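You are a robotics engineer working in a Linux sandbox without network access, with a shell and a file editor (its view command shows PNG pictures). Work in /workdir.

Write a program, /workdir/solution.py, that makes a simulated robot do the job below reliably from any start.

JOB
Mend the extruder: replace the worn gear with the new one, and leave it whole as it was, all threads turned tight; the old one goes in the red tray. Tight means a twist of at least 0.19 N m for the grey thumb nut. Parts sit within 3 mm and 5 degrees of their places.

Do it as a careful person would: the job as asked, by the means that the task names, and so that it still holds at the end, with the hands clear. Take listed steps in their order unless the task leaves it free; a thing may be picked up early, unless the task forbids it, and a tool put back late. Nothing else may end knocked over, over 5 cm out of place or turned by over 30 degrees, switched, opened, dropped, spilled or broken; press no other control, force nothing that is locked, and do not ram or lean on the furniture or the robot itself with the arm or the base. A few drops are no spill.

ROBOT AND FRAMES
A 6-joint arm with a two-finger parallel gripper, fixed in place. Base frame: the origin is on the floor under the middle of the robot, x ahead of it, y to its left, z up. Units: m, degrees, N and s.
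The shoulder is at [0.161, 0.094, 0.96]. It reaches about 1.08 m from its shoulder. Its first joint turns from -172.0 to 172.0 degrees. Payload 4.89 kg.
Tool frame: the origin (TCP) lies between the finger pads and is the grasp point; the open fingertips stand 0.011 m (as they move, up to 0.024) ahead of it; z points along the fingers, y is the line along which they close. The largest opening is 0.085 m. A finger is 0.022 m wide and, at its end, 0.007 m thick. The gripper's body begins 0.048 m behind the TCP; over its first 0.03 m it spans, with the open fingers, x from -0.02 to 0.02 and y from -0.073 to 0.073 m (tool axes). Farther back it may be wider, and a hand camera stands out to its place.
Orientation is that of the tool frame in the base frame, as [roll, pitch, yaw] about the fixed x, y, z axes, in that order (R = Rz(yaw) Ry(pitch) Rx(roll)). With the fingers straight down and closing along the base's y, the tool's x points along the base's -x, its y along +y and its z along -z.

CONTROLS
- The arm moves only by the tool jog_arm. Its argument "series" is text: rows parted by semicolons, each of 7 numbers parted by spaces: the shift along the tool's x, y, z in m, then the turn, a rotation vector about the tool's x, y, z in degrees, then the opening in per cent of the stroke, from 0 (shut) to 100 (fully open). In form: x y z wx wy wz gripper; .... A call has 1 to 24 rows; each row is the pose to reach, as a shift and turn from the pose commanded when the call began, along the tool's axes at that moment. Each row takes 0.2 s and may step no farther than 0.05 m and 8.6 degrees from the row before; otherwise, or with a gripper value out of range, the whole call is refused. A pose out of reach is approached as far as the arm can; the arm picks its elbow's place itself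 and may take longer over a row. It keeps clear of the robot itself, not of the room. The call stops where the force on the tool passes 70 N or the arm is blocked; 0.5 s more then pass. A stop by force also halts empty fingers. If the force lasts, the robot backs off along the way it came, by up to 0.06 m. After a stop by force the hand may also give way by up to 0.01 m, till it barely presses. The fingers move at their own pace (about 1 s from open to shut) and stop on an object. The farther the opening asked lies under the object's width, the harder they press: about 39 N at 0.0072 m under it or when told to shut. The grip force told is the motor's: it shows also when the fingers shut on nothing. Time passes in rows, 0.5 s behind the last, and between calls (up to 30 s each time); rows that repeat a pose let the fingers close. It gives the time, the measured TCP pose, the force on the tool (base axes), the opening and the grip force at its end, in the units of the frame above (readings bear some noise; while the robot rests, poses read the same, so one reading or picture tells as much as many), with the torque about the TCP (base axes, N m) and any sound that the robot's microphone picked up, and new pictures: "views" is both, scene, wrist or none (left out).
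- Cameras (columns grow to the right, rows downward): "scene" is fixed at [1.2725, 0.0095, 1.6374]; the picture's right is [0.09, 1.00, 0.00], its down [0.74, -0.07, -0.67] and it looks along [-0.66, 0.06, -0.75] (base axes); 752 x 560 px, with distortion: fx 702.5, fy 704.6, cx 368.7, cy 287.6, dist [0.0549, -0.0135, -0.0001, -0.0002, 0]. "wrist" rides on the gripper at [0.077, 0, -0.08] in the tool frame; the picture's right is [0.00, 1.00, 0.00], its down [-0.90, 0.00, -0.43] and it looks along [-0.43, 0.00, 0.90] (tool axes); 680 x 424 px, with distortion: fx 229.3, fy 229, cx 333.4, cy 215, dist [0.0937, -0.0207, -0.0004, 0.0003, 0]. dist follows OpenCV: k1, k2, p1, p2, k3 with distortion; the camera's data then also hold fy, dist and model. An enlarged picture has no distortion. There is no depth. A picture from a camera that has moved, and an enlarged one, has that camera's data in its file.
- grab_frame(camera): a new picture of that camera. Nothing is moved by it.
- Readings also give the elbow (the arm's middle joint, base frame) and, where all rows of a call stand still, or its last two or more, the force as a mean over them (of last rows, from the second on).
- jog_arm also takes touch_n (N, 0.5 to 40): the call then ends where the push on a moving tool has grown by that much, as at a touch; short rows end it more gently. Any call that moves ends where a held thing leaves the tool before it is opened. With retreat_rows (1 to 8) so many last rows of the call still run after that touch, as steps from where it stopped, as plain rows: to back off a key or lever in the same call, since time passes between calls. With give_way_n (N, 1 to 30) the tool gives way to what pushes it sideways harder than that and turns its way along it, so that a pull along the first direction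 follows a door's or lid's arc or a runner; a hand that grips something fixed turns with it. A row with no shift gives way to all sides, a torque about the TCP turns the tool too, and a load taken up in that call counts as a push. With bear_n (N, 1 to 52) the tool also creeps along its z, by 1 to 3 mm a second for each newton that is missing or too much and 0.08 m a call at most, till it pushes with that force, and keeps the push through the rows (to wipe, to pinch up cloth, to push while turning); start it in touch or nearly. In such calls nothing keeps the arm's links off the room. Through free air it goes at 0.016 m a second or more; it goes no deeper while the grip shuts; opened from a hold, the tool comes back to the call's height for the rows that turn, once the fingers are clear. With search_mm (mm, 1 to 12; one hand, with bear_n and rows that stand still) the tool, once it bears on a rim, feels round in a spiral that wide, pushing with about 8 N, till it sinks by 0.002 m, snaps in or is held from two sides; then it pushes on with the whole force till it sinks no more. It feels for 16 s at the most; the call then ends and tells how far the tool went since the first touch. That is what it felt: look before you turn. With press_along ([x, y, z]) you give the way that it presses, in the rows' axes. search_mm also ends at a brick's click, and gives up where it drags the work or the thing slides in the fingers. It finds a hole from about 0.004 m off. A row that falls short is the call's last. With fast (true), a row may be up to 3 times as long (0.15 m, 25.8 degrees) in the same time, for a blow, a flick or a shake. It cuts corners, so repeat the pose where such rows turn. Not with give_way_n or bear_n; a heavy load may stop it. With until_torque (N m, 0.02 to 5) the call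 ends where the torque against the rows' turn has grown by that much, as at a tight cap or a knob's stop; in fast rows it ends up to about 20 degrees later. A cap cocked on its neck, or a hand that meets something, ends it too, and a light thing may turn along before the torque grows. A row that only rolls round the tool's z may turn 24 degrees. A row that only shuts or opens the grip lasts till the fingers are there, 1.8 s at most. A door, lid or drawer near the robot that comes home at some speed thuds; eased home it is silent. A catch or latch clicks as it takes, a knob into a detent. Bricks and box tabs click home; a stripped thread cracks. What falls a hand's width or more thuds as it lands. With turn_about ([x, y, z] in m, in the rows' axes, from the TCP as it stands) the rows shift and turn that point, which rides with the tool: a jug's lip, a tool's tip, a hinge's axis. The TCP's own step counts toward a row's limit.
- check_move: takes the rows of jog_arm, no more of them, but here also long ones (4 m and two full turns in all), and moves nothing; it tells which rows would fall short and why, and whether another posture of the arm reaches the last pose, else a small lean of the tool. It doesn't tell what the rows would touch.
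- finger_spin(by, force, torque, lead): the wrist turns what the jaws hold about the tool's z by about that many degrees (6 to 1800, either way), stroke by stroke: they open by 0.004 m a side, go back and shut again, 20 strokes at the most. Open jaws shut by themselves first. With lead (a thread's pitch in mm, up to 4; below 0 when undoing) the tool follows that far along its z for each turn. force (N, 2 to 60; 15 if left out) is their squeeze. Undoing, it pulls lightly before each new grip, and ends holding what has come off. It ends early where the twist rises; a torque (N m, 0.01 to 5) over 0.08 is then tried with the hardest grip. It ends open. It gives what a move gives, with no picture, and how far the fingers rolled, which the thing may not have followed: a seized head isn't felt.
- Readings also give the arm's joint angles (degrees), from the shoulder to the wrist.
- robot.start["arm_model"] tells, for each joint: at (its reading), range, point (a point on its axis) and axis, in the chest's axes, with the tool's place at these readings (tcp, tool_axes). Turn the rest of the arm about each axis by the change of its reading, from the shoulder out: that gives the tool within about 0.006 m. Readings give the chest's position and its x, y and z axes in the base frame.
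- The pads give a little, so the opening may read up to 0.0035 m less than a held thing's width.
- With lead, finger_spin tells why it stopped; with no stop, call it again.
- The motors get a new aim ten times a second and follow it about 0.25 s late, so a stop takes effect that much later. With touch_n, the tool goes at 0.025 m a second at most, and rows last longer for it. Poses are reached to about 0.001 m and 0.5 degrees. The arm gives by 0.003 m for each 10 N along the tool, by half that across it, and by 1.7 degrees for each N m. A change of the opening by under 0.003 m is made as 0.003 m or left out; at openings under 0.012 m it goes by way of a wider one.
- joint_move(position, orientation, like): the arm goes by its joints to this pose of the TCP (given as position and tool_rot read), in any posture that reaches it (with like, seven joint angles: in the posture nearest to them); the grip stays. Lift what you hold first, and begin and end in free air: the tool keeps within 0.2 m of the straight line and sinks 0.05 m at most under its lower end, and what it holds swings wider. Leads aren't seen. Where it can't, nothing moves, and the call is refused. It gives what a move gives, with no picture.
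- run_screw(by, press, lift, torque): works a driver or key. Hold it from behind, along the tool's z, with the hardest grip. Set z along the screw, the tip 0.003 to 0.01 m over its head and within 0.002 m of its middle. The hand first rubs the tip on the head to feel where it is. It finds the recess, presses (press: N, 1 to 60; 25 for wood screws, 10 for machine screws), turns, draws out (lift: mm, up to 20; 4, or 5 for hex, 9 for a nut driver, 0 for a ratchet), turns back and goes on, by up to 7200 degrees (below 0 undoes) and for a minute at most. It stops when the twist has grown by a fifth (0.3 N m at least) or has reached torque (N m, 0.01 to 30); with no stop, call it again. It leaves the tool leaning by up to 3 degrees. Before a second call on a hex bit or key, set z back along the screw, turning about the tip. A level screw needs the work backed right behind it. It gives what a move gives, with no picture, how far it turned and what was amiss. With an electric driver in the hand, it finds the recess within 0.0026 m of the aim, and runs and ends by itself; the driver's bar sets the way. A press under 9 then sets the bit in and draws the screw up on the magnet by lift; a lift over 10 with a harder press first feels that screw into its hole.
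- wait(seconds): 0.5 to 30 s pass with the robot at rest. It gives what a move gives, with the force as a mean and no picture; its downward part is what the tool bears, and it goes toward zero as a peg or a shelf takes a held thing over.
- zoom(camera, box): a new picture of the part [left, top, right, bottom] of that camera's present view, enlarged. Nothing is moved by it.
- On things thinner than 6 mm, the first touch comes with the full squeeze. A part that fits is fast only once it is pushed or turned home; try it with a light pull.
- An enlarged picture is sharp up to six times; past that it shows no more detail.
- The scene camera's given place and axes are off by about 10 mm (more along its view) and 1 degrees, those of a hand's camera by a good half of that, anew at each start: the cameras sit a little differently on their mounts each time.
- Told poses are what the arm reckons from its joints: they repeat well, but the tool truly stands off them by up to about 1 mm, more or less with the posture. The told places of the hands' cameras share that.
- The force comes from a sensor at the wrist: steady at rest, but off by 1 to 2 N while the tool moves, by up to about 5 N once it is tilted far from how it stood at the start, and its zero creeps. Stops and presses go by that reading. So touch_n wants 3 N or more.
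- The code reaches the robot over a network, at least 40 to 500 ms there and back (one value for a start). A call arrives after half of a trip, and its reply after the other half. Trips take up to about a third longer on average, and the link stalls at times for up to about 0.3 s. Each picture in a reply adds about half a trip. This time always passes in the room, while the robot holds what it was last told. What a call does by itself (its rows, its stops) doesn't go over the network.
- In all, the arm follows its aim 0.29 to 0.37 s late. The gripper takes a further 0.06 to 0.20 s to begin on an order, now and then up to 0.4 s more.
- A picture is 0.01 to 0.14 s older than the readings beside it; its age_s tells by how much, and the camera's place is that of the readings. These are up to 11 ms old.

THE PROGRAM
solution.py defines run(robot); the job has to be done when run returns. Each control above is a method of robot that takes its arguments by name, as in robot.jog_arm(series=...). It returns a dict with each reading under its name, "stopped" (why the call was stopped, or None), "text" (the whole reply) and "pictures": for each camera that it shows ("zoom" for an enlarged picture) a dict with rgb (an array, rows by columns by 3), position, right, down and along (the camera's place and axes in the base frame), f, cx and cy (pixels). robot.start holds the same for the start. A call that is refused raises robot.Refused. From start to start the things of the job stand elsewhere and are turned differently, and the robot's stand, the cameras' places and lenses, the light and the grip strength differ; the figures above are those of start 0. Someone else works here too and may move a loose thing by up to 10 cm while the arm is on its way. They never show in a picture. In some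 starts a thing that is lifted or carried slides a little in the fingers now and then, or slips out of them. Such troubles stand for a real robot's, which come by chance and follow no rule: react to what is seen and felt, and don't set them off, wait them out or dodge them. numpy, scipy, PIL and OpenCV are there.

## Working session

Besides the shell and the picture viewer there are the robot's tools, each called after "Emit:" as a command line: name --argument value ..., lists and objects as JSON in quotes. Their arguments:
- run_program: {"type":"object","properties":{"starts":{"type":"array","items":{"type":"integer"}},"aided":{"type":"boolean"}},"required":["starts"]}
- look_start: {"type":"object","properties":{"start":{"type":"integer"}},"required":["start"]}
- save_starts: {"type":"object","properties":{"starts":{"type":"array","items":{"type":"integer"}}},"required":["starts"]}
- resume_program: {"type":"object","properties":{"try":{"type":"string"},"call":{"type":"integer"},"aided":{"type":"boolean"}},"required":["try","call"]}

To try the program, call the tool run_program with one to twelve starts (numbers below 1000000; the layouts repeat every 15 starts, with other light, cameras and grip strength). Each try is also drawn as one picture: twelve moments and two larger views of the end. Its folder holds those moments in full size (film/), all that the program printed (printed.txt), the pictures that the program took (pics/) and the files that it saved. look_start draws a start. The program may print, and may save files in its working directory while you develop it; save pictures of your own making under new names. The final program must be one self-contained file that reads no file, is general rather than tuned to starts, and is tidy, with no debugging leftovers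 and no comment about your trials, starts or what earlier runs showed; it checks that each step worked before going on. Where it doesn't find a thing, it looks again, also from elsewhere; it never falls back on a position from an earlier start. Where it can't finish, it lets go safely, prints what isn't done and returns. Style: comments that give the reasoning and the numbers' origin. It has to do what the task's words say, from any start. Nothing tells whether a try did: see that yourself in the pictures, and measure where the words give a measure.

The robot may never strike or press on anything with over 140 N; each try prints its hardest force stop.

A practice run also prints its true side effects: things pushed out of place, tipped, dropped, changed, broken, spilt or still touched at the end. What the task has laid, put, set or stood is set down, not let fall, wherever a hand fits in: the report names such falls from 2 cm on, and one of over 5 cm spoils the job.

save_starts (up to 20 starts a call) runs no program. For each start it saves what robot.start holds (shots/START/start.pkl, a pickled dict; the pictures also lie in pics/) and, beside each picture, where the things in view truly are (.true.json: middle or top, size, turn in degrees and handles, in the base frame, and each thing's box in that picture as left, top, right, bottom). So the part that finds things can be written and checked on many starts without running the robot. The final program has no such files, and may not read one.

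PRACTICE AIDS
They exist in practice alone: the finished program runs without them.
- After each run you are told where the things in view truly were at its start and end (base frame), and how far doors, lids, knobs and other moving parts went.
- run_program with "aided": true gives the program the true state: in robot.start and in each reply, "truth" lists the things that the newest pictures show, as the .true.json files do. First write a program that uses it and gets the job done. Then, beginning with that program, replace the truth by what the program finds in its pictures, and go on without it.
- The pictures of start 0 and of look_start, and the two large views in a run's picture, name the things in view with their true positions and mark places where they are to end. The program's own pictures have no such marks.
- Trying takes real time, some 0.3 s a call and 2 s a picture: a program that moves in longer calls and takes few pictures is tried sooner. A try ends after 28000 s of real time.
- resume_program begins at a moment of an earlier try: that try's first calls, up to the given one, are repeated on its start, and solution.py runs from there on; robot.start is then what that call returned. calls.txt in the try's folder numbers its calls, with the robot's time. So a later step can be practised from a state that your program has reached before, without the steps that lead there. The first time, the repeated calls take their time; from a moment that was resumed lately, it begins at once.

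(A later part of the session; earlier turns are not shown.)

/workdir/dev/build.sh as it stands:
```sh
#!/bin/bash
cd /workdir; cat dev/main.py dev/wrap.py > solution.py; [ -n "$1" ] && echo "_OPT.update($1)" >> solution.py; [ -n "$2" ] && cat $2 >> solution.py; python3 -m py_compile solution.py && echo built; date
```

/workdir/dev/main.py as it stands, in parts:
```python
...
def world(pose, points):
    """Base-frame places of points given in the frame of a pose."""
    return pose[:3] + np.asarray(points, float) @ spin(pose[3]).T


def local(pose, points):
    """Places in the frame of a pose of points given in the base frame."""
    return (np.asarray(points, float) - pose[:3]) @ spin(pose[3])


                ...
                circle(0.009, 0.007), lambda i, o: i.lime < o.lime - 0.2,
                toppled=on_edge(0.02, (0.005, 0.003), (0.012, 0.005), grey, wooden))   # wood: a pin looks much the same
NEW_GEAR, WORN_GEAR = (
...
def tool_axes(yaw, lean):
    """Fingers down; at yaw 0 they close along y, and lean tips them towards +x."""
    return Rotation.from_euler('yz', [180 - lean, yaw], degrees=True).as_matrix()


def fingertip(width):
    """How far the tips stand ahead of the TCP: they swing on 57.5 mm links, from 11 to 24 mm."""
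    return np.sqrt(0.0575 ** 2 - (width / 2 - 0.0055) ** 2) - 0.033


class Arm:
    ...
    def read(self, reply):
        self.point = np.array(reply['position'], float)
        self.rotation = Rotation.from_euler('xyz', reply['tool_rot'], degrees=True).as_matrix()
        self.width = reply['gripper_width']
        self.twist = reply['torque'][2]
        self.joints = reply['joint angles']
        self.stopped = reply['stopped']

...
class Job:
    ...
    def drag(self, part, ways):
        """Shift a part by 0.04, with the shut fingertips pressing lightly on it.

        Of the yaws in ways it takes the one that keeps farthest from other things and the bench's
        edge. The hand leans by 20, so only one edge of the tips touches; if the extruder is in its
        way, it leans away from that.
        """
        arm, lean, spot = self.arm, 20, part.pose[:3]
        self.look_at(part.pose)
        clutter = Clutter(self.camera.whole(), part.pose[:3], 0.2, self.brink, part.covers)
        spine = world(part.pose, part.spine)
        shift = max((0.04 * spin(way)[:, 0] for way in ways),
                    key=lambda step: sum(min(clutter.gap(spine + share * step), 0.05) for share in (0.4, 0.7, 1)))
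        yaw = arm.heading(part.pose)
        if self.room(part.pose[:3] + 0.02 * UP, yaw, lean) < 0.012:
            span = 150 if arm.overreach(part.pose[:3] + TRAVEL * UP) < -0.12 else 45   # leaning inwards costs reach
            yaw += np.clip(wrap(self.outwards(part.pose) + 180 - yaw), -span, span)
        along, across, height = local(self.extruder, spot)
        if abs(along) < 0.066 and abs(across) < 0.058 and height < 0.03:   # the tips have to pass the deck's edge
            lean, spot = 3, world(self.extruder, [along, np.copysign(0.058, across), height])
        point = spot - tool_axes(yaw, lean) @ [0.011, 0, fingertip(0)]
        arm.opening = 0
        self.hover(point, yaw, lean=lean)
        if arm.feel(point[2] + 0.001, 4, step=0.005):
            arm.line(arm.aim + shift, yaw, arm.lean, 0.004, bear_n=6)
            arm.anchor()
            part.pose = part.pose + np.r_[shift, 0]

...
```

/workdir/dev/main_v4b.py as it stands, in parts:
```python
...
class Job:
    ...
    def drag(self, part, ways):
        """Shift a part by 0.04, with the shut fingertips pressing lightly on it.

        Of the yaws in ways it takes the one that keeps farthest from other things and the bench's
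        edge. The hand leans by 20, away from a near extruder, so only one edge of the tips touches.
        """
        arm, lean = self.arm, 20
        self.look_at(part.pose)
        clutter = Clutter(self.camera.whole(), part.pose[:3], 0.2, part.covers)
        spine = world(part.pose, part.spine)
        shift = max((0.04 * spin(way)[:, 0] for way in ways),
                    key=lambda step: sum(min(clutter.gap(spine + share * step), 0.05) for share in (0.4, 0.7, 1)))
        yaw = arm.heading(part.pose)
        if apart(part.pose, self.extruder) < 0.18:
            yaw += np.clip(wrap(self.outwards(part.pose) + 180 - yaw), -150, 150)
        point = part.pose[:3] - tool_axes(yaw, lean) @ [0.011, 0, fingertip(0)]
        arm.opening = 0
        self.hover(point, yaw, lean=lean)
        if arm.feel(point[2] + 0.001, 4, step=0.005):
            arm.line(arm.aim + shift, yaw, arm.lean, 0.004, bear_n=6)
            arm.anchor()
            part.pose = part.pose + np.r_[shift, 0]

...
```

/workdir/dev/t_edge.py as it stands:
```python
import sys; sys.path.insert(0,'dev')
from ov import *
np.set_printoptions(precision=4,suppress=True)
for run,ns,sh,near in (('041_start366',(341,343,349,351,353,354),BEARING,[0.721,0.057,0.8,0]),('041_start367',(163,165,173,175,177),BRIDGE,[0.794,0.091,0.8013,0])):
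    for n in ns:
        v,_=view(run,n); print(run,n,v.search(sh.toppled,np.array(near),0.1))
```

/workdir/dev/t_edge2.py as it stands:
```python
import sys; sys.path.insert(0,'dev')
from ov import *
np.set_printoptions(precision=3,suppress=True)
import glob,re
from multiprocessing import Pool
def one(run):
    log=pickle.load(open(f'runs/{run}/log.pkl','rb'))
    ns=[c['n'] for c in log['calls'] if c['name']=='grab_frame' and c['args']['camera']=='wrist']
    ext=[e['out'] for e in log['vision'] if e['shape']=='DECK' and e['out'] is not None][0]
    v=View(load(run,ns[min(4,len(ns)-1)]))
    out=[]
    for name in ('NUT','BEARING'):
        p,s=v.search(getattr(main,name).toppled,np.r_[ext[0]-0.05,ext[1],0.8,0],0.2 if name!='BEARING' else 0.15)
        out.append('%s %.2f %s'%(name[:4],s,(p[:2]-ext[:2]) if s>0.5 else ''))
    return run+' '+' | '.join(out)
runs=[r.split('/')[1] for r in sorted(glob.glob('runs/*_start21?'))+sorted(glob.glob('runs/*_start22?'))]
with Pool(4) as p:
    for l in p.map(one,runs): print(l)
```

```bash
cd /workdir && python3 - <<'EOF'
s=open('dev/main.py').read()
def rep(a,b,n=1):
    global s
    assert s.count(a)==n,(a,s.count(a))
    s=s.replace(a,b)
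rep("(0.012, 0.005), grey, wooden))","(0.013, 0.009), grey, wooden))")
rep("arm, lean, spot = self.arm, 20, part.pose[:3]","arm, lean = self.arm, 20")
rep('''        along, across, height = local(self.extruder, spot)
        if abs(along) < 0.066 and abs(across) < 0.058 and height < 0.03:   # the tips have to pass the deck's edge
            lean, spot = 3, world(self.extruder, [along, np.copysign(0.058, across), height])
        point = spot - tool_axes(yaw, lean) @ [0.011, 0, fingertip(0)]
''','''        point = part.pose[:3] - tool_axes(yaw, lean) @ [0.011, 0, fingertip(0)]
        along, across, height = local(self.extruder, part.pose[:3])
        if abs(along) < 0.07 and abs(across) < 0.055 and height < 0.03:   # only upright tips get past the deck's edge
            lean, point = 0, world(self.extruder, [along, np.copysign(0.049, across), height + fingertip(0)])
''')
open('dev/main.py','w').write(s)
EOF
python3 dev/t_edge.py | head -6; python3 dev/t_edge2.py | cut -c1-80 | head -6; python3 dev/mkresume.py 041_start360 255; dev/build.sh "" dev/x_resume.py
```

```text
041_start366 341 (array([  0.7177,   0.0566,   0.8   , -10.    ]), 1.0)
041_start366 343 (array([0.7183, 0.056 , 0.8   , 0.    ]), 1.0)
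041_start366 349 (array([  0.7177,   0.0566,   0.8   , -10.    ]), 1.0)
041_start366 351 (array([ 0.7189,  0.0566,  0.8   , 10.    ]), 1.0)
041_start366 353 (array([  0.7183,   0.0566,   0.8   , -10.    ]), 1.0)
041_start366 354 (array([  0.7172,   0.0582,   0.8   , -90.    ]), 0.9839572310447693)
036_start210 NUT 0.71 [-0.092 -0.061] | BEAR 0.48 
036_start211 NUT 0.69 [-0.099 -0.053] | BEAR 0.56 [0.083 0.065]
036_start212 NUT 0.67 [-0.095 -0.058] | BEAR 0.44 
036_start213 NUT 0.74 [-0.099 -0.055] | BEAR 0.50 
036_start214 NUT 0.72 [-0.107 -0.059] | BEAR 0.69 [-0.178  0.065]
036_start215 NUT 0.74 [-0.104 -0.057] | BEAR 0.40 
6 ball bearing [0.8199, 0.05, 0.8, -90.1799] [0.7071, -0.0989, 0.8, -0.0]
built
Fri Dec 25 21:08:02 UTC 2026
```

Emit:
resume_program --try "041_start360" --call 255 --aided true

```text
start 360: the program ran to its end; ended at 747 s after 79 calls; force stops 0; side effects: none; picture: runs/042_start360/film.png
truly, at the start (base frame, m): new gear middle [0.785, -0.1, 0.811], turned -34.0 degrees; ball bearing middle [0.82, 0.042, 0.884], turned -90.0 degrees; blue bridge middle [0.82, 0.05, 0.891], turned -90.0 degrees; grey thumb nut middle [0.82, 0.104, 0.902], turned -90.0 degrees; grey thumb nut middle [0.82, -0.004, 0.902], turned -90.0 degrees; worn gear middle [0.82, 0.042, 0.869], turned -90.0 degrees; tray top [0.79, -0.245, 0.804], turned -90.0 degrees; red tray middle [0.79, -0.245, 0.81], turned -90.0 degrees
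truly, at the end (base frame, m): new gear middle [0.821, 0.042, 0.869], turned 4.0 degrees; ball bearing middle [0.82, 0.042, 0.884], turned -167.0 degrees; blue bridge middle [0.678, 0.015, 0.804], turned 90.0 degrees; grey thumb nut middle [0.721, 0.051, 0.807], turned 62.0 degrees; grey thumb nut middle [0.707, -0.009, 0.807], turned 53.0 degrees; worn gear middle [0.794, -0.241, 0.815], turned -93.0 degrees; tray top [0.79, -0.245, 0.804], turned -90.0 degrees; extruder middle [0.82, 0.05, 0.851], turned -90.0 degrees; grey printed cover middle [0.975, 0.11, 0.815], turned -90.0 degrees; sanding block middle [0.99, -0.05, 0.815], turned -75.0 degrees; red tray middle [0.79, -0.245, 0.81], turned -90.0 degrees; extruder leaflet middle [0.781, 0.342, 0.8], turned -91.0 degrees
truly, parts that move: kitchen scale tare button slides from 0 (shut) to 2 (open) mm: -0 at the start, -0 to -0 on the way, -0 at the end
#16 ball bearing: it lay where the fingers do not fit
#33 ball bearing: it lay askew on something
#48 ball bearing: it lay where the fingers do not fit
#78 The new gear is in, both nuts are tight and the worn gear lies in the tray.
#78 END t=747 calls=78
```

```bash
cd /workdir && grep -v "search .*0.0070\|search .*0.0800" runs/042_start360/trace.txt | grep -v "clear_hand\|outwards\|> hunt\|> triang" | cut -c1-150 | head -52; python3 dev/mkresume.py 041_start366 337; dev/build.sh "" dev/x_resume.py
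```

```text
 < triangulate  -> [0.7836 -0.0089 0.8090 0.0000]
< hunt  -> None pose=[0.7836 -0.0089 0.8090 0.0000] seated=False
> carry_out fit ball bearing  [#6 t=591]
 > fit ball bearing  [#6 t=591]
  > take ball bearing  [#6 t=591]
   > pick_up ball bearing  [#6 t=591]
    > measure BEARING [0.7836 -0.0089 0.8090 0.0000] ()  [#6 t=591]
     < search BEARING [0.7836 -0.0089 0.8090 0.0000] 0.0500 () -> ([0.7835 -0.0090 0.8090 0.0000],1.0000) pic#8
     < trace BEARING [0.7835 -0.0090 0.8090 0.0000] 0.0022 -> [0.7837 -0.0089 0.8090 -0.0000] q= pic#8
    < measure  -> ([0.7837 -0.0089 0.8090 -0.0000],view)
    > locate ball bearing BEARING [0.7836 -0.0089 0.8090 0.0000] ()  [#8 t=596]
     > measure BEARING [0.7836 -0.0089 0.8090 0.0000] ()  [#8 t=596]
      < search BEARING [0.7836 -0.0089 0.8090 0.0000] 0.0500 () -> ([0.7839 -0.0090 0.8090 0.0000],1.0000) pic#10
      < trace BEARING [0.7839 -0.0090 0.8090 0.0000] 0.0022 -> [0.7838 -0.0090 0.8090 0.0000] q= pic#10
     < measure  -> ([0.7838 -0.0090 0.8090 0.0000],view)
    < locate  -> ([0.7838 -0.0090 0.8090 0.0000],view)
    < best_grip ball bearing [0.7838 -0.0090 0.8090 0.0000] view -> (14.2827,0)
    > way_out ball bearing  [#10 t=598]
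    < way_out  -> range(0, 360, 30)
    > drag ball bearing range(0, 360, 30)  [#10 t=598]
     < feel 0.8342 4 -> True p=[0.7704 -0.0089 0.8406] tw=0.03 w=0.0000 j6=-20 stopped in row 2: the force on the tool changed by
** ball bearing: it lay where the fingers do not fit
  < triangulate  -> [0.7652 -0.0093 0.8060 0.0000]
 < hunt  -> None pose=[0.7652 -0.0093 0.8060 0.0000] seated=False
 > fit ball bearing  [#23 t=628]
  > take ball bearing  [#23 t=628]
   > pick_up ball bearing  [#23 t=628]
    > measure BEARING [0.7652 -0.0093 0.8060 0.0000] ()  [#23 t=628]
     < search BEARING [0.7652 -0.0093 0.8060 0.0000] 0.0500 () -> ([0.7651 -0.0090 0.8060 0.0000],0.8302) pic#25
     < trace BEARING [0.7651 -0.0090 0.8060 0.0000] 0.0022 -> None q= pic#25
     < search BEARING [0.7652 -0.0093 0.8060 0.0000] 0.0500 () -> ([0.7647 -0.0090 0.8060 0.0000],0.4867) pic#27
     < trace BEARING [0.7647 -0.0090 0.8060 0.0000] 0.0022 -> None q= pic#27
    > way_out ball bearing  [#27 t=636]
    < way_out  -> range(0, 360, 30)
    > drag ball bearing range(0, 360, 30)  [#27 t=636]
     < feel 0.8312 4 -> True p=[0.7702 -0.0088 0.8404] tw=0.02 w=0.0000 j6=-17 stopped in row 2: the force on the tool changed by
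** ball bearing: it lay askew on something
  < triangulate  -> [0.7596 -0.0066 0.7995 0.0000]
 < hunt  -> None pose=[0.7596 -0.0066 0.8000 0.0000] seated=False
 > fit ball bearing  [#40 t=668]
  > take ball bearing  [#40 t=668]
   > pick_up ball bearing  [#40 t=668]
    > locate ball bearing BEARING [0.7596 -0.0066 0.8000 0.0000] ()  [#40 t=668]
     > measure BEARING [0.7596 -0.0066 0.8000 0.0000] ()  [#40 t=668]
      < search BEARING [0.7596 -0.0066 0.8000 0.0000] 0.0500 () -> ([0.7598 -0.0063 0.8000 0.0000],1.0000) pic#42
      < trace BEARING [0.7598 -0.0063 0.8000 0.0000] 0.0022 -> [0.7598 -0.0062 0.8000 0.0000] q= pic#42
     < measure  -> ([0.7598 -0.0062 0.8000 0.0000],view)
    < locate  -> ([0.7598 -0.0062 0.8000 0.0000],view)
    < best_grip ball bearing [0.7598 -0.0062 0.8000 0.0000] view -> (14.4822,0)
    > way_out ball bearing  [#42 t=672]
    < way_out  -> range(0, 360, 30)
    > drag ball bearing range(0, 360, 30)  [#42 t=672]
6 ball bearing [0.8208, 0.0005, 0.7999, -90.3134] [0.7216, 0.0506, 0.7999, 0.0]
built
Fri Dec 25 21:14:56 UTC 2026
```

Emit:
resume_program --try "041_start366" --call 337 --aided true

```text
start 366: the program ran to its end; ended at 712 s after 80 calls; force stops 0; side effects: none; picture: runs/043_start366/film.png
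truly, at the start (base frame, m): new gear middle [0.764, -0.165, 0.811], turned -117.0 degrees; blue bridge middle [0.82, 0.0, 0.891], turned -90.0 degrees; grey thumb nut middle [0.82, 0.054, 0.902], turned -90.0 degrees; grey thumb nut middle [0.82, -0.054, 0.902], turned -90.0 degrees; worn gear middle [0.82, -0.008, 0.869], turned -90.0 degrees; tray top [0.79, -0.295, 0.804], turned -90.0 degrees; red tray middle [0.79, -0.295, 0.81], turned -90.0 degrees
truly, at the end (base frame, m): new gear middle [0.821, -0.008, 0.869], turned -115.0 degrees; ball bearing middle [0.82, -0.007, 0.884], turned 90.0 degrees; blue bridge middle [0.691, -0.171, 0.804], turned 89.0 degrees; grey thumb nut middle [0.721, -0.01, 0.807], turned 60.0 degrees; grey thumb nut middle [0.72, -0.07, 0.807], turned -154.0 degrees; worn gear middle [0.788, -0.296, 0.815], turned -97.0 degrees; tray top [0.79, -0.295, 0.804], turned -90.0 degrees; extruder middle [0.821, 0.0, 0.851], turned -90.0 degrees; grey printed cover middle [0.975, 0.06, 0.815], turned -90.0 degrees; sanding block middle [0.99, -0.1, 0.815], turned -75.0 degrees; extruder leaflet middle [0.78, 0.279, 0.8], turned -94.0 degrees; red tray middle [0.79, -0.295, 0.81], turned -90.0 degrees; green misprint middle [1.03, 0.145, 0.817], turned -90.0 degrees
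truly, parts that move: brass insert of the blue mount slides from 0 (shut) to 10 (open) mm: 0 at the start, 0 to 0 on the way, 0 at the end; kitchen scale tare button slides from 0 (shut) to 2 (open) mm: -0 at the start, -0 to -0 on the way, -0 at the end; scrap mill crank turns from 0 (shut) to 360 (open) degrees: 0 at the start, 0 to 0 on the way, 0 at the end
#42 ball bearing: it stood on its edge
#79 The new gear is in, both nuts are tight and the worn gear lies in the tray.
#79 END t=712 calls=79
```

```bash
cd /workdir && python3 dev/mkresume.py 041_start367 159; dev/build.sh "" dev/x_resume.py
```

```text
2 bridge [0.8707, 0.0485, 0.8013, -90.0654] None
built
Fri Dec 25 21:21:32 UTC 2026
```

Emit:
resume_program --try "041_start367" --call 159 --aided true

```text
start 367: the program ran to its end; ended at 596 s after 162 calls; force stops 0; side effects: none; picture: runs/044_start367/film.png
truly, at the start (base frame, m): new gear middle [0.95, -0.254, 0.811], turned 155.0 degrees; blue bridge middle [0.87, 0.05, 0.891], turned -90.0 degrees; grey thumb nut middle [0.87, 0.104, 0.902], turned -90.0 degrees; grey thumb nut middle [0.87, -0.004, 0.902], turned -90.0 degrees; worn gear middle [0.87, 0.042, 0.869], turned -90.0 degrees; tray top [0.819, -0.14, 0.804], turned -99.0 degrees
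truly, at the end (base frame, m): new gear middle [0.95, -0.254, 0.811], turned 155.0 degrees; ball bearing middle [0.87, 0.042, 0.884], turned -90.0 degrees; blue bridge middle [0.74, 0.28, 0.804], turned 90.0 degrees; grey thumb nut middle [0.77, 0.051, 0.807], turned 64.0 degrees; grey thumb nut middle [0.769, -0.008, 0.807], turned 58.0 degrees; worn gear middle [0.87, 0.042, 0.869], turned -90.0 degrees; tray top [0.819, -0.14, 0.804], turned -99.0 degrees; extruder middle [0.87, 0.05, 0.851], turned -90.0 degrees; extruder leaflet middle [0.884, 0.373, 0.8], turned -84.0 degrees
truly, parts that move: brass insert of the orange mount slides from 0 (shut) to 10 (open) mm: 0 at the start, 0 to 0 on the way, 0 at the end; kitchen scale tare button slides from 0 (shut) to 2 (open) mm: -0 at the start, -0 to -0 on the way, -0 at the end; scrap mill crank turns from 0 (shut) to 360 (open) degrees: 0 at the start, 0 to 0 on the way, 0 at the end; scrap mill drawer slides from 0 (shut) to 85 (open) mm: 0 at the start, 0 to 0 on the way, 0 at the end; brass insert of the blue mount slides from 0 (shut) to 10 (open) mm: 0 at the start, 0 to 0 on the way, 0 at the end
#110 bridge: it stood on its edge
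#127 bridge: it lay where the fingers do not fit
#161 The new gear is in, both nuts are tight and the worn gear lies in the tray.
#161 END t=596 calls=161
```

```bash
cd /workdir && python3 dev/mkresume.py 041_start361 271; dev/build.sh "" dev/x_resume.py
```

```text
5 new gear [0.9211, -0.0493, 0.8011, -90.379] [0.9951, -0.2583, 0.8011, 0.0]
built
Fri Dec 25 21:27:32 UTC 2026
```

Emit:
resume_program --try "041_start361" --call 271 --aided true

```text
start 361: the program ran to its end; ended at 854 s after 159 calls; force stops 0; side effects: none; picture: runs/045_start361/film.png
truly, at the start (base frame, m): new gear middle [0.994, -0.259, 0.811], turned 173.0 degrees; blue bridge middle [0.92, -0.05, 0.891], turned -90.0 degrees; grey thumb nut middle [0.92, 0.004, 0.902], turned -90.0 degrees; grey thumb nut middle [0.92, -0.104, 0.902], turned -90.0 degrees; worn gear middle [0.92, -0.058, 0.869], turned -90.0 degrees; tray top [0.89, -0.345, 0.804], turned -90.0 degrees
truly, at the end (base frame, m): new gear middle [0.921, -0.057, 0.869], turned -11.0 degrees; ball bearing middle [0.822, -0.215, 0.803], turned -108.0 degrees; blue bridge middle [0.803, 0.067, 0.804], turned -90.0 degrees; grey thumb nut middle [0.821, -0.049, 0.807], turned 57.0 degrees; grey thumb nut middle [0.806, -0.112, 0.807], turned 39.0 degrees; worn gear middle [0.893, -0.35, 0.815], turned -98.0 degrees; tray top [0.89, -0.345, 0.804], turned -90.0 degrees; extruder middle [0.921, -0.05, 0.851], turned -91.0 degrees; grey printed cover middle [1.075, 0.01, 0.815], turned -90.0 degrees; sanding block middle [1.09, -0.15, 0.815], turned -75.0 degrees; red tray middle [0.89, -0.345, 0.81], turned -90.0 degrees; green misprint middle [1.13, 0.095, 0.817], turned -90.0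 degrees
truly, parts that move: brass insert of the orange mount slides from 0 (shut) to 10 (open) mm: 0 at the start, 0 to 0 on the way, 0 at the end; brass insert of the blue mount slides from 0 (shut) to 10 (open) mm: 0 at the start, 0 to 0 on the way, 0 at the end; kitchen scale tare button slides from 0 (shut) to 2 (open) mm: -0 at the start, -0 to -0 on the way, -0 at the end
#15 new gear: it lay askew on something
#32 new gear: it lay askew on something
#56 new gear: it lay where the fingers do not fit
#84 new gear: the fingers met something
#107 new gear: it lay where the fingers do not fit
#158 The new gear is in, both nuts are tight and the worn gear lies in the tray.
#158 END t=854 calls=158
```

```bash
cd /workdir && cp dev/main.py dev/main_v7.py && dev/build.sh "pdrop=0.3" dev/x_drop.py
```

```text
built
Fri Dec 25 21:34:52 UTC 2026
```

Emit:
run_program --starts '[368,369,370,371,372,373,374,375]' --aided true

```text
start 368: the program ran to its end; ended at 1073 s after 640 calls; force stops 0; side effects: none; picture: runs/046_start368/film.png
truly, at the start (base frame, m): new gear middle [0.746, -0.226, 0.811], turned -55.0 degrees; blue bridge middle [0.82, -0.05, 0.891], turned -90.0 degrees; grey thumb nut middle [0.82, 0.004, 0.902], turned -90.0 degrees; grey thumb nut middle [0.82, -0.104, 0.902], turned -90.0 degrees; worn gear middle [0.82, -0.058, 0.869], turned -90.0 degrees; tray top [0.79, -0.345, 0.804], turned -90.0 degrees; extruder leaflet middle [0.783, 0.232, 0.8], turned -93.0 degrees; extruder middle [0.82, -0.05, 0.851], turned -90.0 degrees
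truly, at the end (base frame, m): new gear middle [0.821, -0.057, 0.869], turned -23.0 degrees; blue bridge middle [0.821, -0.049, 0.891], turned -90.0 degrees; grey thumb nut middle [0.821, 0.004, 0.902], turned -135.0 degrees; grey thumb nut middle [0.82, -0.104, 0.902], turned 124.0 degrees; worn gear middle [0.782, -0.341, 0.815], turned -92.0 degrees; tray top [0.79, -0.345, 0.804], turned -90.0 degrees; extruder middle [0.821, -0.05, 0.851], turned -90.0 degrees; red tray middle [0.79, -0.345, 0.81], turned -90.0 degrees; grey printed cover middle [0.975, 0.01, 0.815], turned -90.0 degrees; sanding block middle [0.99, -0.15, 0.815], turned -75.0 degrees; extruder leaflet middle [0.783, 0.232, 0.8], turned -93.0 degrees
truly, parts that move: brass insert of the orange mount slides from 0 (shut) to 10 (open) mm: 0 at the start, 0 to 0 on the way, 0 at the end; brass insert of the blue mount slides from 0 (shut) to 10 (open) mm: 0 at the start, 0 to 0 on the way, 0 at the end; kitchen scale tare button slides from 0 (shut) to 2 (open) mm: -0 at the start, -0 to -0 on the way, -0 at the end
#142 DROP park second thumb nut f=0.28 [ 0.792 -0.01 ]
#143   fell second thumb nut wrist [([0.792, -0.01, 0.863], 0, -143.0), ([0.72, -0.108, 0.807], 0, 51.0)]
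#143 second thumb nut: it slipped out of the fingers
#158 second thumb nut: the hand met something
#203 DROP park bridge f=0.00 [ 0.82 -0.05]
#204   fell bridge wrist [([0.82, -0.05, 0.892], 0, -90.0)]
#204 bridge: it slipped out of the fingers
#241 DROP park ball bearing f=0.46 [ 0.774 -0.025]
#242   fell ball bearing wrist [([0.773, -0.026, 0.813], 0, -90.0)]
#242 ball bearing: it slipped out of the fingers
#260 ball bearing: it lay where the fingers do not fit
#277 ball bearing: it lay where the fingers do not fit
#294 ball bearing: it lay where the fingers do not fit
#337 DROP discard worn gear f=0.66 [ 0.803 -0.245]
#338   fell worn gear wrist [([0.781, -0.245, 0.818], 16, -90.0)]
#338 worn gear: it slipped out of the fingers
#394 DROP fit new gear f=0.00 [ 0.745 -0.225]
#395   fell new gear wrist [([0.744, -0.226, 0.811], 0, -50.0)]
#395 new gear: it slipped out of the fingers
#543 second thumb nut: tight at 0.32 N m
#562 DROP fit first thumb nut f=0.51 [ 0.773 -0.105]
#563   fell first thumb nut wrist [([0.82, 0.004, 0.902], 0, -135.0), ([0.68, -0.159, 0.807], 0, 126.0)]
#563 first thumb nut: it slipped out of the fingers
#635 first thumb nut: tight at 0.31 N m
#640 The new gear is in, both nuts are tight and the worn gear lies in the tray.
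#640 END t=1072 calls=640

start 369: the program ran to its end; ended at 1130 s after 650 calls; force stops 0; side effects: none; picture: runs/046_start369/film.png
truly, at the start (base frame, m): new gear middle [0.819, -0.116, 0.811], turned -86.0 degrees; ball bearing middle [0.92, 0.042, 0.884], turned -90.0 degrees; blue bridge middle [0.92, 0.05, 0.891], turned -90.0 degrees; grey thumb nut middle [0.92, 0.104, 0.902], turned -90.0 degrees; grey thumb nut middle [0.92, -0.004, 0.902], turned -90.0 degrees; worn gear middle [0.92, 0.042, 0.869], turned -90.0 degrees; tray top [0.978, -0.181, 0.804], turned 180.0 degrees
truly, at the end (base frame, m): new gear middle [0.92, 0.041, 0.869], turned -77.0 degrees; ball bearing middle [0.92, 0.041, 0.884], turned -78.0 degrees; blue bridge middle [0.92, 0.049, 0.891], turned -90.0 degrees; grey thumb nut middle [0.92, 0.104, 0.902], turned 117.0 degrees; grey thumb nut middle [0.92, -0.004, 0.902], turned 43.0 degrees; worn gear middle [0.98, -0.182, 0.815], turned -87.0 degrees; tray top [0.978, -0.181, 0.804], turned 180.0 degrees; extruder middle [0.92, 0.05, 0.851], turned -90.0 degrees; red tray middle [0.978, -0.181, 0.81], turned 180.0 degrees; grey printed cover middle [1.075, 0.11, 0.815], turned -90.0 degrees; sanding block middle [1.09, -0.05, 0.815], turned -75.0 degrees
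truly, parts that move: brass insert of the orange mount slides from 0 (shut) to 10 (open) mm: 0 at the start, 0 to 0 on the way, 0 at the end; kitchen scale tare button slides from 0 (shut) to 2 (open) mm: -0 at the start, -0 to -0 on the way, -0 at the end; scrap mill crank turns from 0 (shut) to 360 (open) degrees: 0 at the start, 0 to 0 on the way, 0 at the end; scrap mill drawer slides from 0 (shut) to 85 (open) mm: 0 at the start, 0 to 0 on the way, 0 at the end; brass insert of the blue mount slides from 0 (shut) to 10 (open) mm: 0 at the start, 0 to 0 on the way, 0 at the end
#146 DROP park second thumb nut f=0.52 [0.869 0.077]
#147   fell second thumb nut wrist [([0.757, 0.235, 0.813], 90, 106.0), ([0.819, -0.008, 0.807], 0, 60.0)]
#147 second thumb nut: it slipped out of the fingers
#202 second thumb nut: it stood on its edge
#288 DROP discard worn gear f=0.00 [0.92  0.042]
#289   fell worn gear wrist [([0.92, 0.041, 0.869], 0, -90.0)]
#289 worn gear: it slipped out of the fingers
#351 ball bearing: it is not where it was
#466 DROP fit second thumb nut f=0.49 [0.87  0.077]
#467   fell second thumb nut wrist [([0.85, 0.076, 0.813], 90, 90.0), ([0.819, -0.008, 0.807], 0, 60.0)]
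#467 second thumb nut: it slipped out of the fingers
#513 second thumb nut: it stood on its edge
#583 second thumb nut: tight at 0.39 N m
#645 first thumb nut: tight at 0.36 N m
#650 The new gear is in, both nuts are tight and the worn gear lies in the tray.
#650 END t=1130 calls=650

start 370: the program ran to its end; ended at 1006 s after 628 calls; force stops 0; side effects: none; picture: runs/046_start370/film.png
truly, at the start (base frame, m): new gear middle [0.903, -0.194, 0.811], turned -96.0 degrees; blue bridge middle [0.82, 0.05, 0.891], turned -90.0 degrees; grey thumb nut middle [0.82, 0.104, 0.902], turned -90.0 degrees; grey thumb nut middle [0.82, -0.004, 0.902], turned -90.0 degrees; worn gear middle [0.82, 0.042, 0.869], turned -90.0 degrees; tray top [0.758, -0.119, 0.804], turned 151.0 degrees
truly, at the end (base frame, m): new gear middle [0.821, 0.042, 0.869], turned -104.0 degrees; ball bearing middle [0.821, 0.042, 0.884], turned -91.0 degrees; blue bridge middle [0.821, 0.05, 0.891], turned -90.0 degrees; grey thumb nut middle [0.821, 0.104, 0.902], turned 47.0 degrees; grey thumb nut middle [0.821, -0.004, 0.902], turned 44.0 degrees; worn gear middle [0.756, -0.119, 0.815], turned -85.0 degrees; tray top [0.758, -0.119, 0.804], turned 151.0 degrees; extruder middle [0.821, 0.05, 0.851], turned -90.0 degrees; red tray middle [0.758, -0.119, 0.81], turned 151.0 degrees; grey printed cover middle [0.975, 0.11, 0.815], turned -90.0 degrees; sanding block middle [0.99, -0.05, 0.815], turned -75.0 degrees
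truly, parts that move: brass insert of the orange mount slides from 0 (shut) to 10 (open) mm: 0 at the start, 0 to 0 on the way, 0 at the end; kitchen scale tare button slides from 0 (shut) to 2 (open) mm: -0 at the start, -0 to -0 on the way, -0 at the end
#183 DROP park ball bearing f=0.60 [0.76  0.084]
#184   fell ball bearing wrist [([0.761, 0.084, 0.803], 0, -91.0)]
#184 ball bearing: it slipped out of the fingers
#200 ball bearing: it lay where the fingers do not fit
#224 ball bearing: it slipped out of the fingers
#287 new gear: it met something too early
#290 new gear: it slipped out of the fingers
#305 new gear: it lay askew on something
#321 new gear: it lay askew on something
#404 new gear: it does not go over its pin
#470 DROP fit bridge f=0.00 [ 0.835 -0.265]
#471   fell bridge wrist [([0.825, -0.265, 0.804], 180, 89.0)]
#471 bridge: it slipped out of the fingers
#562 second thumb nut: tight at 0.29 N m
#623 first thumb nut: tight at 0.39 N m
#628 The new gear is in, both nuts are tight and the worn gear lies in the tray.
#628 END t=1006 calls=628

start 371: the program ran to its end; ended at 835 s after 504 calls; force stops 0; side effects: fd gear worn was dropped, not set down; picture: runs/046_start371/film.png
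truly, at the start (base frame, m): new gear middle [0.701, -0.126, 0.811], turned 30.0 degrees; ball bearing middle [0.77, 0.042, 0.884], turned -90.0 degrees; blue bridge middle [0.77, 0.05, 0.891], turned -90.0 degrees; grey thumb nut middle [0.77, 0.104, 0.902], turned -90.0 degrees; grey thumb nut middle [0.77, -0.004, 0.902], turned -90.0 degrees; worn gear middle [0.77, 0.042, 0.869], turned -90.0 degrees; tray top [0.74, -0.245, 0.804], turned -90.0 degrees; red tray middle [0.74, -0.245, 0.81], turned -90.0 degrees
truly, at the end (base frame, m): new gear middle [0.769, 0.043, 0.869], turned -25.0 degrees; ball bearing middle [0.77, 0.043, 0.884], turned -75.0 degrees; blue bridge middle [0.77, 0.051, 0.891], turned -90.0 degrees; grey thumb nut middle [0.77, 0.104, 0.902], turned -142.0 degrees; grey thumb nut middle [0.769, -0.004, 0.902], turned 47.0 degrees; worn gear middle [0.732, -0.237, 0.815], turned -92.0 degrees; tray top [0.74, -0.245, 0.804], turned -90.0 degrees; extruder middle [0.77, 0.05, 0.851], turned -90.0 degrees; red tray middle [0.74, -0.245, 0.81], turned -90.0 degrees; grey printed cover middle [0.925, 0.11, 0.815], turned -90.0 degrees; sanding block middle [0.94, -0.05, 0.815], turned -75.0 degrees
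truly, parts that move: kitchen scale tare button slides from 0 (shut) to 2 (open) mm: -0 at the start, -0 to -0 on the way, -0 at the end; brass insert of the orange mount slides from 0 (shut) to 10 (open) mm: 0 at the start, 0 to 0 on the way, 0 at the end; brass insert of the blue mount slides from 0 (shut) to 10 (open) mm: 0 at the start, 0 to 0 on the way, 0 at the end
#144 DROP park second thumb nut f=1.00 [0.67  0.052]
#145   fell second thumb nut wrist [([0.669, 0.052, 0.807], 0, -134.0), ([0.67, -0.008, 0.807], 0, 62.0)]
#145 second thumb nut: it slipped out of the fingers
#224 DROP discard worn gear f=0.93 [ 0.747 -0.22 ]
#225   fell worn gear wrist [([0.746, -0.248, 0.815], 0, -92.0)]
#225 worn gear: it slipped out of the fingers
#281 DROP fit new gear f=0.35 [ 0.725 -0.068]
#282   fell new gear wrist [([0.726, -0.067, 0.811], 0, 27.0)]
#282 new gear: it slipped out of the fingers
#444 second thumb nut: tight at 0.38 N m
#499 first thumb nut: tight at 0.36 N m
#504 The new gear is in, both nuts are tight and the worn gear lies in the tray.
#504 END t=835 calls=504

start 372: the program ran to its end; ended at 889 s after 520 calls; force stops 0; side effects: fd gear worn was dropped, not set down; picture: runs/046_start372/film.png
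truly, at the start (base frame, m): new gear middle [0.85, -0.145, 0.811], turned -144.0 degrees; blue bridge middle [0.82, 0.0, 0.891], turned -90.0 degrees; grey thumb nut middle [0.82, 0.054, 0.902], turned -90.0 degrees; grey thumb nut middle [0.82, -0.054, 0.902], turned -90.0 degrees; worn gear middle [0.82, -0.008, 0.869], turned -90.0 degrees; tray top [0.79, -0.295, 0.804], turned -90.0 degrees
truly, at the end (base frame, m): new gear middle [0.82, -0.008, 0.869], turned -92.0 degrees; blue bridge middle [0.821, 0.0, 0.891], turned -90.0 degrees; grey thumb nut middle [0.821, 0.054, 0.902], turned 60.0 degrees; grey thumb nut middle [0.821, -0.054, 0.902], turned -168.0 degrees; worn gear middle [0.792, -0.289, 0.815], turned -90.0 degrees; tray top [0.79, -0.295, 0.804], turned -90.0 degrees; extruder middle [0.821, 0.0, 0.851], turned -90.0 degrees; red tray middle [0.79, -0.295, 0.81], turned -90.0 degrees; grey printed cover middle [0.975, 0.06, 0.815], turned -90.0 degrees; sanding block middle [0.99, -0.1, 0.815], turned -75.0 degrees
truly, parts that move: brass insert of the orange mount slides from 0 (shut) to 10 (open) mm: 0 at the start, 0 to 0 on the way, 0 at the end; brass insert of the blue mount slides from 0 (shut) to 10 (open) mm: 0 at the start, 0 to 0 on the way, 0 at the end; kitchen scale tare button slides from 0 (shut) to 2 (open) mm: -0 at the start, -0 to -0 on the way, -0 at the end
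#92 DROP park first thumb nut f=0.34 [ 0.786 -0.055]
#93   fell first thumb nut wrist [([0.82, 0.054, 0.902], 0, -90.0), ([0.726, -0.048, 0.807], 0, -169.0)]
#93 first thumb nut: it slipped out of the fingers
#219 DROP discard worn gear f=1.00 [ 0.789 -0.294]
#220   fell worn gear wrist [([0.789, -0.295, 0.815], 0, -90.0)]
#220 worn gear: it slipped out of the fingers
#250 worn gear: it is not square between the jaws
#293 new gear: it is not where it was
#444 second thumb nut: tight at 0.32 N m
#515 first thumb nut: tight at 0.36 N m
#520 The new gear is in, both nuts are tight and the worn gear lies in the tray.
#520 END t=889 calls=520

start 373: the program ran to its end; ended at 1120 s after 565 calls; force stops 0; side effects: none; picture: runs/046_start373/film.png
truly, at the start (base frame, m): new gear middle [0.88, -0.158, 0.811], turned -90.0 degrees; blue bridge middle [0.92, 0.0, 0.891], turned -90.0 degrees; grey thumb nut middle [0.92, 0.054, 0.902], turned -90.0 degrees; grey thumb nut middle [0.92, -0.054, 0.902], turned -90.0 degrees; worn gear middle [0.92, -0.008, 0.869], turned -90.0 degrees; tray top [0.957, -0.265, 0.804], turned -3.0 degrees
truly, at the end (base frame, m): new gear middle [0.917, -0.012, 0.869], turned -72.0 degrees; blue bridge middle [0.916, -0.004, 0.891], turned -87.0 degrees; grey thumb nut middle [0.913, 0.05, 0.902], turned 75.0 degrees; grey thumb nut middle [0.919, -0.058, 0.902], turned 47.0 degrees; worn gear middle [0.952, -0.266, 0.815], turned 55.0 degrees; tray top [0.957, -0.265, 0.804], turned -3.0 degrees; extruder middle [0.916, -0.004, 0.851], turned -87.0 degrees; red tray middle [0.957, -0.265, 0.81], turned -3.0 degrees; grey printed cover middle [1.075, 0.06, 0.815], turned -90.0 degrees; sanding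 block middle [1.09, -0.1, 0.815], turned -75.0 degrees; extruder leaflet middle [0.896, 0.267, 0.8], turned -94.0 degrees
truly, parts that move: kitchen scale tare button slides from 0 (shut) to 2 (open) mm: -0 at the start, -0 to -0 on the way, -0 at the end; brass insert of the orange mount slides from 0 (shut) to 10 (open) mm: 0 at the start, 0 to 0 on the way, 0 at the end
#190 DROP discard worn gear f=0.13 [ 0.925 -0.042]
#191   fell worn gear wrist [([1.012, -0.014, 0.811], 0, 65.0)]
#191 worn gear: it slipped out of the fingers
#217 worn gear: it lay where the fingers do not fit
#242 worn gear: it lay where the fingers do not fit
#267 worn gear: it lay where the fingers do not fit
#292 worn gear: it lay where the fingers do not fit
#317 worn gear: it lay where the fingers do not fit
#434 second thumb nut: it slipped out of the fingers
#499 second thumb nut: tight at 0.37 N m
#560 first thumb nut: tight at 0.39 N m
#565 The new gear is in, both nuts are tight and the worn gear lies in the tray.
#565 END t=1120 calls=565

start 374: the program ran to its end; ended at 998 s after 513 calls; force stops 0; side effects: none; picture: runs/046_start374/film.png
truly, at the start (base frame, m): new gear middle [0.866, -0.075, 0.811], turned 104.0 degrees; ball bearing middle [0.82, 0.092, 0.884], turned -90.0 degrees; blue bridge middle [0.82, 0.1, 0.891], turned -90.0 degrees; grey thumb nut middle [0.82, 0.154, 0.902], turned -90.0 degrees; grey thumb nut middle [0.82, 0.046, 0.902], turned -90.0 degrees; worn gear middle [0.82, 0.092, 0.869], turned -90.0 degrees; tray top [0.79, -0.195, 0.804], turned -90.0 degrees; extruder middle [0.82, 0.1, 0.851], turned -90.0 degrees; extruder leaflet middle [0.797, 0.406, 0.8], turned -93.0 degrees; grey printed cover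 middle [0.975, 0.16, 0.815], turned -90.0 degrees; red tray middle [0.79, -0.195, 0.81], turned -90.0 degrees
truly, at the end (base frame, m): new gear middle [0.821, 0.092, 0.869], turned 123.0 degrees; blue bridge middle [0.82, 0.1, 0.891], turned -91.0 degrees; grey thumb nut middle [0.82, 0.154, 0.902], turned -122.0 degrees; grey thumb nut middle [0.821, 0.046, 0.902], turned 46.0 degrees; worn gear middle [0.79, -0.195, 0.815], turned -90.0 degrees; tray top [0.79, -0.195, 0.804], turned -90.0 degrees; extruder middle [0.82, 0.1, 0.851], turned -90.0 degrees; red tray middle [0.79, -0.195, 0.81], turned -90.0 degrees; sanding block middle [0.99, 0.0, 0.815], turned -75.0 degrees; grey printed cover middle [0.975, 0.16, 0.815], turned -90.0 degrees
truly, parts that move: brass insert of the orange mount slides from 0 (shut) to 10 (open) mm: 0 at the start, 0 to 0 on the way, 0 at the end; kitchen scale tare button slides from 0 (shut) to 2 (open) mm: -0 at the start, -0 to -0 on the way, -0 at the end; brass insert of the blue mount slides from 0 (shut) to 10 (open) mm: 0 at the start, 0 to 0 on the way, 0 at the end
#142 DROP park second thumb nut f=1.00 [0.72  0.102]
#143   fell second thumb nut wrist [([0.713, 0.065, 0.807], 180, 114.0), ([0.721, 0.039, 0.807], 0, 67.0)]
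#143 second thumb nut: it slipped out of the fingers
#181 DROP park bridge f=1.00 [0.702 0.156]
#182   fell bridge wrist [([0.702, 0.156, 0.804], 0, -91.0)]
#182 bridge: it slipped out of the fingers
#350 second thumb nut: it lies upside down
#380 second thumb nut: it had to be turned over
#442 second thumb nut: tight at 0.38 N m
#508 first thumb nut: tight at 0.31 N m
#513 The new gear is in, both nuts are tight and the worn gear lies in the tray.
#513 END t=998 calls=513

start 375: the program ran to its end; ended at 1171 s after 595 calls; force stops 0; side effects: fd bridge on the floor; picture: runs/046_start375/film.png
truly, at the start (base frame, m): new gear middle [0.785, -0.1, 0.811], turned -34.0 degrees; blue bridge middle [0.82, 0.05, 0.891], turned -90.0 degrees; grey thumb nut middle [0.82, 0.104, 0.902], turned -90.0 degrees; grey thumb nut middle [0.82, -0.004, 0.902], turned -90.0 degrees; worn gear middle [0.82, 0.042, 0.869], turned -90.0 degrees; tray top [0.79, -0.245, 0.804], turned -90.0 degrees; red tray middle [0.79, -0.245, 0.81], turned -90.0 degrees
truly, at the end (base frame, m): new gear middle [0.821, 0.042, 0.869], turned 4.0 degrees; ball bearing middle [0.82, 0.042, 0.884], turned -87.0 degrees; blue bridge middle [0.385, 0.037, 0.004], turned 121.0 degrees; grey thumb nut middle [0.707, 0.072, 0.807], turned 45.0 degrees; grey thumb nut middle [0.719, -0.008, 0.807], turned 60.0 degrees; worn gear middle [0.794, -0.25, 0.815], turned -94.0 degrees; tray top [0.79, -0.245, 0.804], turned -90.0 degrees; extruder middle [0.82, 0.05, 0.851], turned -90.0 degrees; extruder leaflet middle [0.781, 0.342, 0.8], turned -91.0 degrees
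truly, parts that move: brass insert of the orange mount slides from 0 (shut) to 10 (open) mm: 0 at the start, 0 to 0 on the way, 0 at the end; kitchen scale tare button slides from 0 (shut) to 2 (open) mm: -0 at the start, -0 to -0 on the way, -0 at the end; brass insert of the blue mount slides from 0 (shut) to 10 (open) mm: 0 at the start, 0 to 0 on the way, 0 at the end; scrap mill drawer slides from 0 (shut) to 85 (open) mm: 0 at the start, 0 to 0 on the way, 0 at the end; scrap mill crank turns from 0 (shut) to 360 (open) degrees: 0 at the start, 0 to 0 on the way, 0 at the end
#234 DROP fit ball bearing f=0.13 [0.733 0.103]
#235   fell ball bearing wrist [([0.734, 0.097, 0.811], 90, 9.0)]
#235 ball bearing: it slipped out of the fingers
#277 ball bearing: it stood on its edge
#404 bridge: it slipped out of the fingers
#592 Stopped: the bridge is nowhere to be seen.
#595 Not done: fit the bridge, fit the second thumb nut, fit the first thumb nut.
#595 END t=1171 calls=595
```

```bash
cd /workdir && F='search .*0.0070\|search .*0.0800\|clear_hand\|outwards\|> hunt\|> triang\|> measure\|< measure\|< locate'; awk '/DROP discard/{f=1} f' runs/046_start371/trace.txt | grep -v "$F" | cut -c1-140 | head -36; echo =====; awk '/carry_out fit bridge/{f=1} f' runs/046_start375/trace.txt | grep -v "$F" | cut -c1-170 | head -22; grep -n "brink\|< free_spot" runs/046_start375/trace.txt | head
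```

```text
** DROP discard worn gear f=0.93 [ 0.747 -0.22 ]
**   fell worn gear wrist [([0.746, -0.248, 0.815], 0, -92.0)]
** worn gear: it slipped out of the fingers
  < triangulate  -> [0.7453 -0.2485 0.8022 0.0000]
  > feel_for_hub worn gear  [#231 t=393]
   > locate worn gear WORN_GEAR [0.7453 -0.2485 0.8007 0.0000]  [#231 t=393]
     < search WORN_GEAR [0.7453 -0.2485 0.8007 0.0000] 0.0500 () -> ([0.7466 -0.2485 0.8007 0.0000],0.9912) pic#233
     < trace WORN_GEAR [0.7466 -0.2485 0.8007 0.0000] 0.0050 -> [0.7471 -0.2490 0.8007 -0.0000] q= pic#233
   < best_grip worn gear [0.7471 -0.2490 0.8007 -0.0000] -> (-19.9193,0)
   < feel 0.8339 3 -> True p=[0.7473 -0.2482 0.8376] tw=0.01 w=0.0329 j6=-10 stopped in row 2: the force on the tool changed by
 < hunt  -> None pose=[0.7471 -0.2490 0.8007 -0.0000] seated=False
 > discard worn gear  [#239 t=408]
  > locate red tray TRAY [0.7449 -0.2407 0.8007 0.0379]  [#239 t=408]
    < search TRAY [0.7449 -0.2407 0.8007 0.0379] 0.0500 () -> ([0.7385 -0.2446 0.8007 0.0000],1.0000) pic#242
    < trace TRAY [0.7385 -0.2446 0.8007 0.0000] 0.0092 -> [0.7340 -0.2400 0.8007 0.3061] q= pic#242
  > take worn gear  [#242 t=410]
   > pick_up worn gear  [#242 t=410]
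    > locate worn gear WORN_GEAR [0.7471 -0.2490 0.8007 -0.0000] ()  [#242 t=410]
      < search WORN_GEAR [0.7471 -0.2490 0.8007 -0.0000] 0.0500 () -> ([0.7471 -0.2478 0.8007 0.0000],0.9873) pic#244
      < trace WORN_GEAR [0.7471 -0.2478 0.8007 0.0000] 0.0050 -> [0.7472 -0.2482 0.8007 -0.0000] q= pic#244
    < best_grip worn gear [0.7472 -0.2482 0.8007 -0.0000] view -> (-34.8532,0)
    > close_look worn gear [0.7472 -0.2482 0.8007 -0.0000] 0.0080  [#246 t=418]
     < trace WORN_GEAR [0.7472 -0.2482 0.8007 -0.0000] 0.0040 -> [0.7486 -0.2493 0.8007 -0.0000] q= pic#247
    < close_look  -> [0.7486 -0.2493 0.8007 -0.0000]
    > close_on worn gear -34.8532 0.0000 0  [#247 t=418]
     < settle [0.7486 -0.2493 0.8509] -34.8532 0.0000 -> None miss=[-0.0581 0.5848 -0.1995]
     < feel 0.8379 4 -> False p=[0.7485 -0.2484 0.8378] tw=0.01 w=0.0335 j6=4 
    > close_look worn gear [0.7486 -0.2493 0.8007 -0.0000] 0.0040  [#254 t=426]
     < trace WORN_GEAR [0.7486 -0.2493 0.8007 -0.0000] 0.0040 -> [0.7491 -0.2493 0.8007 -0.0000] q= pic#255
    < close_look  -> [0.7491 -0.2493 0.8007 -0.0000]
  < best_grip worn gear [0.7340 -0.2400 0.8047 0.3061] -> (-34.5985,0)
  > set_down [0.7340 -0.2400 0.8047 -34.5985]  [#256 t=427]
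   < feel 0.8504 3 -> False p=[0.7334 -0.2384 0.8499] tw=0.00 w=0.0217 j6=4 
   < feel 0.8174 3 -> True p=[0.7341 -0.2385 0.8385] tw=0.00 w=0.0217 j6=4 stopped in row 9: the force on the tool changed by
   > let_go   [#260 t=433]
  > locate red tray TRAY [0.7340 -0.2400 0.8007 0.3061]  [#262 t=436]
=====
> carry_out fit bridge  [#327 t=626]
 > fit bridge  [#327 t=626]
  > take bridge  [#327 t=626]
   > pick_up bridge  [#327 t=626]
    > locate bridge BRIDGE [0.6962 -0.1213 0.8013 89.8797] ()  [#327 t=626]
      < search BRIDGE [0.6962 -0.1213 0.8013 89.8797] 0.0500 () -> ([0.6940 -0.1209 0.8013 -90.0000],1.0000) pic#329
      < trace BRIDGE [0.6940 -0.1209 0.8013 -90.0000] 0.0095 -> [0.6955 -0.1217 0.8013 -90.2782] q= pic#329
    < best_grip bridge [0.6955 -0.1217 0.8013 89.7218] view -> (-90.2782,0)
    > close_look bridge [0.6955 -0.1217 0.8013 89.7218] 0.0080  [#331 t=638]
     < trace BRIDGE [0.6955 -0.1217 0.8013 89.7218] 0.0080 -> [0.6965 -0.1215 0.8013 89.7021] q= pic#332
    < close_look  -> [0.6965 -0.1215 0.8013 89.7021]
    > close_on bridge -90.2979 0.0000 0  [#332 t=638]
     < settle [0.6965 -0.1215 0.8371] -90.2979 0.0000 -> None miss=[0.9564 0.3912 0.0671]
     < feel 0.8261 4 -> False p=[0.6976 -0.1212 0.8259] tw=0.03 w=0.0408 j6=67 
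    > close_look bridge [0.6965 -0.1215 0.8013 89.7021] 0.0040  [#339 t=648]
     < trace BRIDGE [0.6965 -0.1215 0.8013 89.7021] 0.0040 -> [0.6979 -0.1215 0.8013 89.9139] q= pic#340
    < close_look  -> [0.6979 -0.1215 0.8013 89.9139]
  > has_slid   [#343 t=658]
   > close_look bridge [0.8207 0.0504 0.9360 270.0130] 0.0040  [#343 t=658]
    < trace BRIDGE [0.8207 0.0504 0.9360 270.0130] 0.0040 -> [0.8206 0.0504 0.9360 269.9852] q= pic#344
   < close_look  -> [0.8206 0.0504 0.9360 269.9852]
  < has_slid  -> False
57:** brink d=0.170 yaw=180
62:  < free_spot  -> [0.7204 -0.0078 0.8013 -0.6651]
118:  < free_spot  -> [0.7205 0.0520 0.8013 4.5120]
174:  < free_spot  -> [0.6965 -0.1215 0.8013 89.9525]
193:  < free_spot  -> [0.7203 0.1122 0.8013 9.6468]
573:  < free_spot  -> [0.6966 -0.1224 0.8013 89.9130]
```

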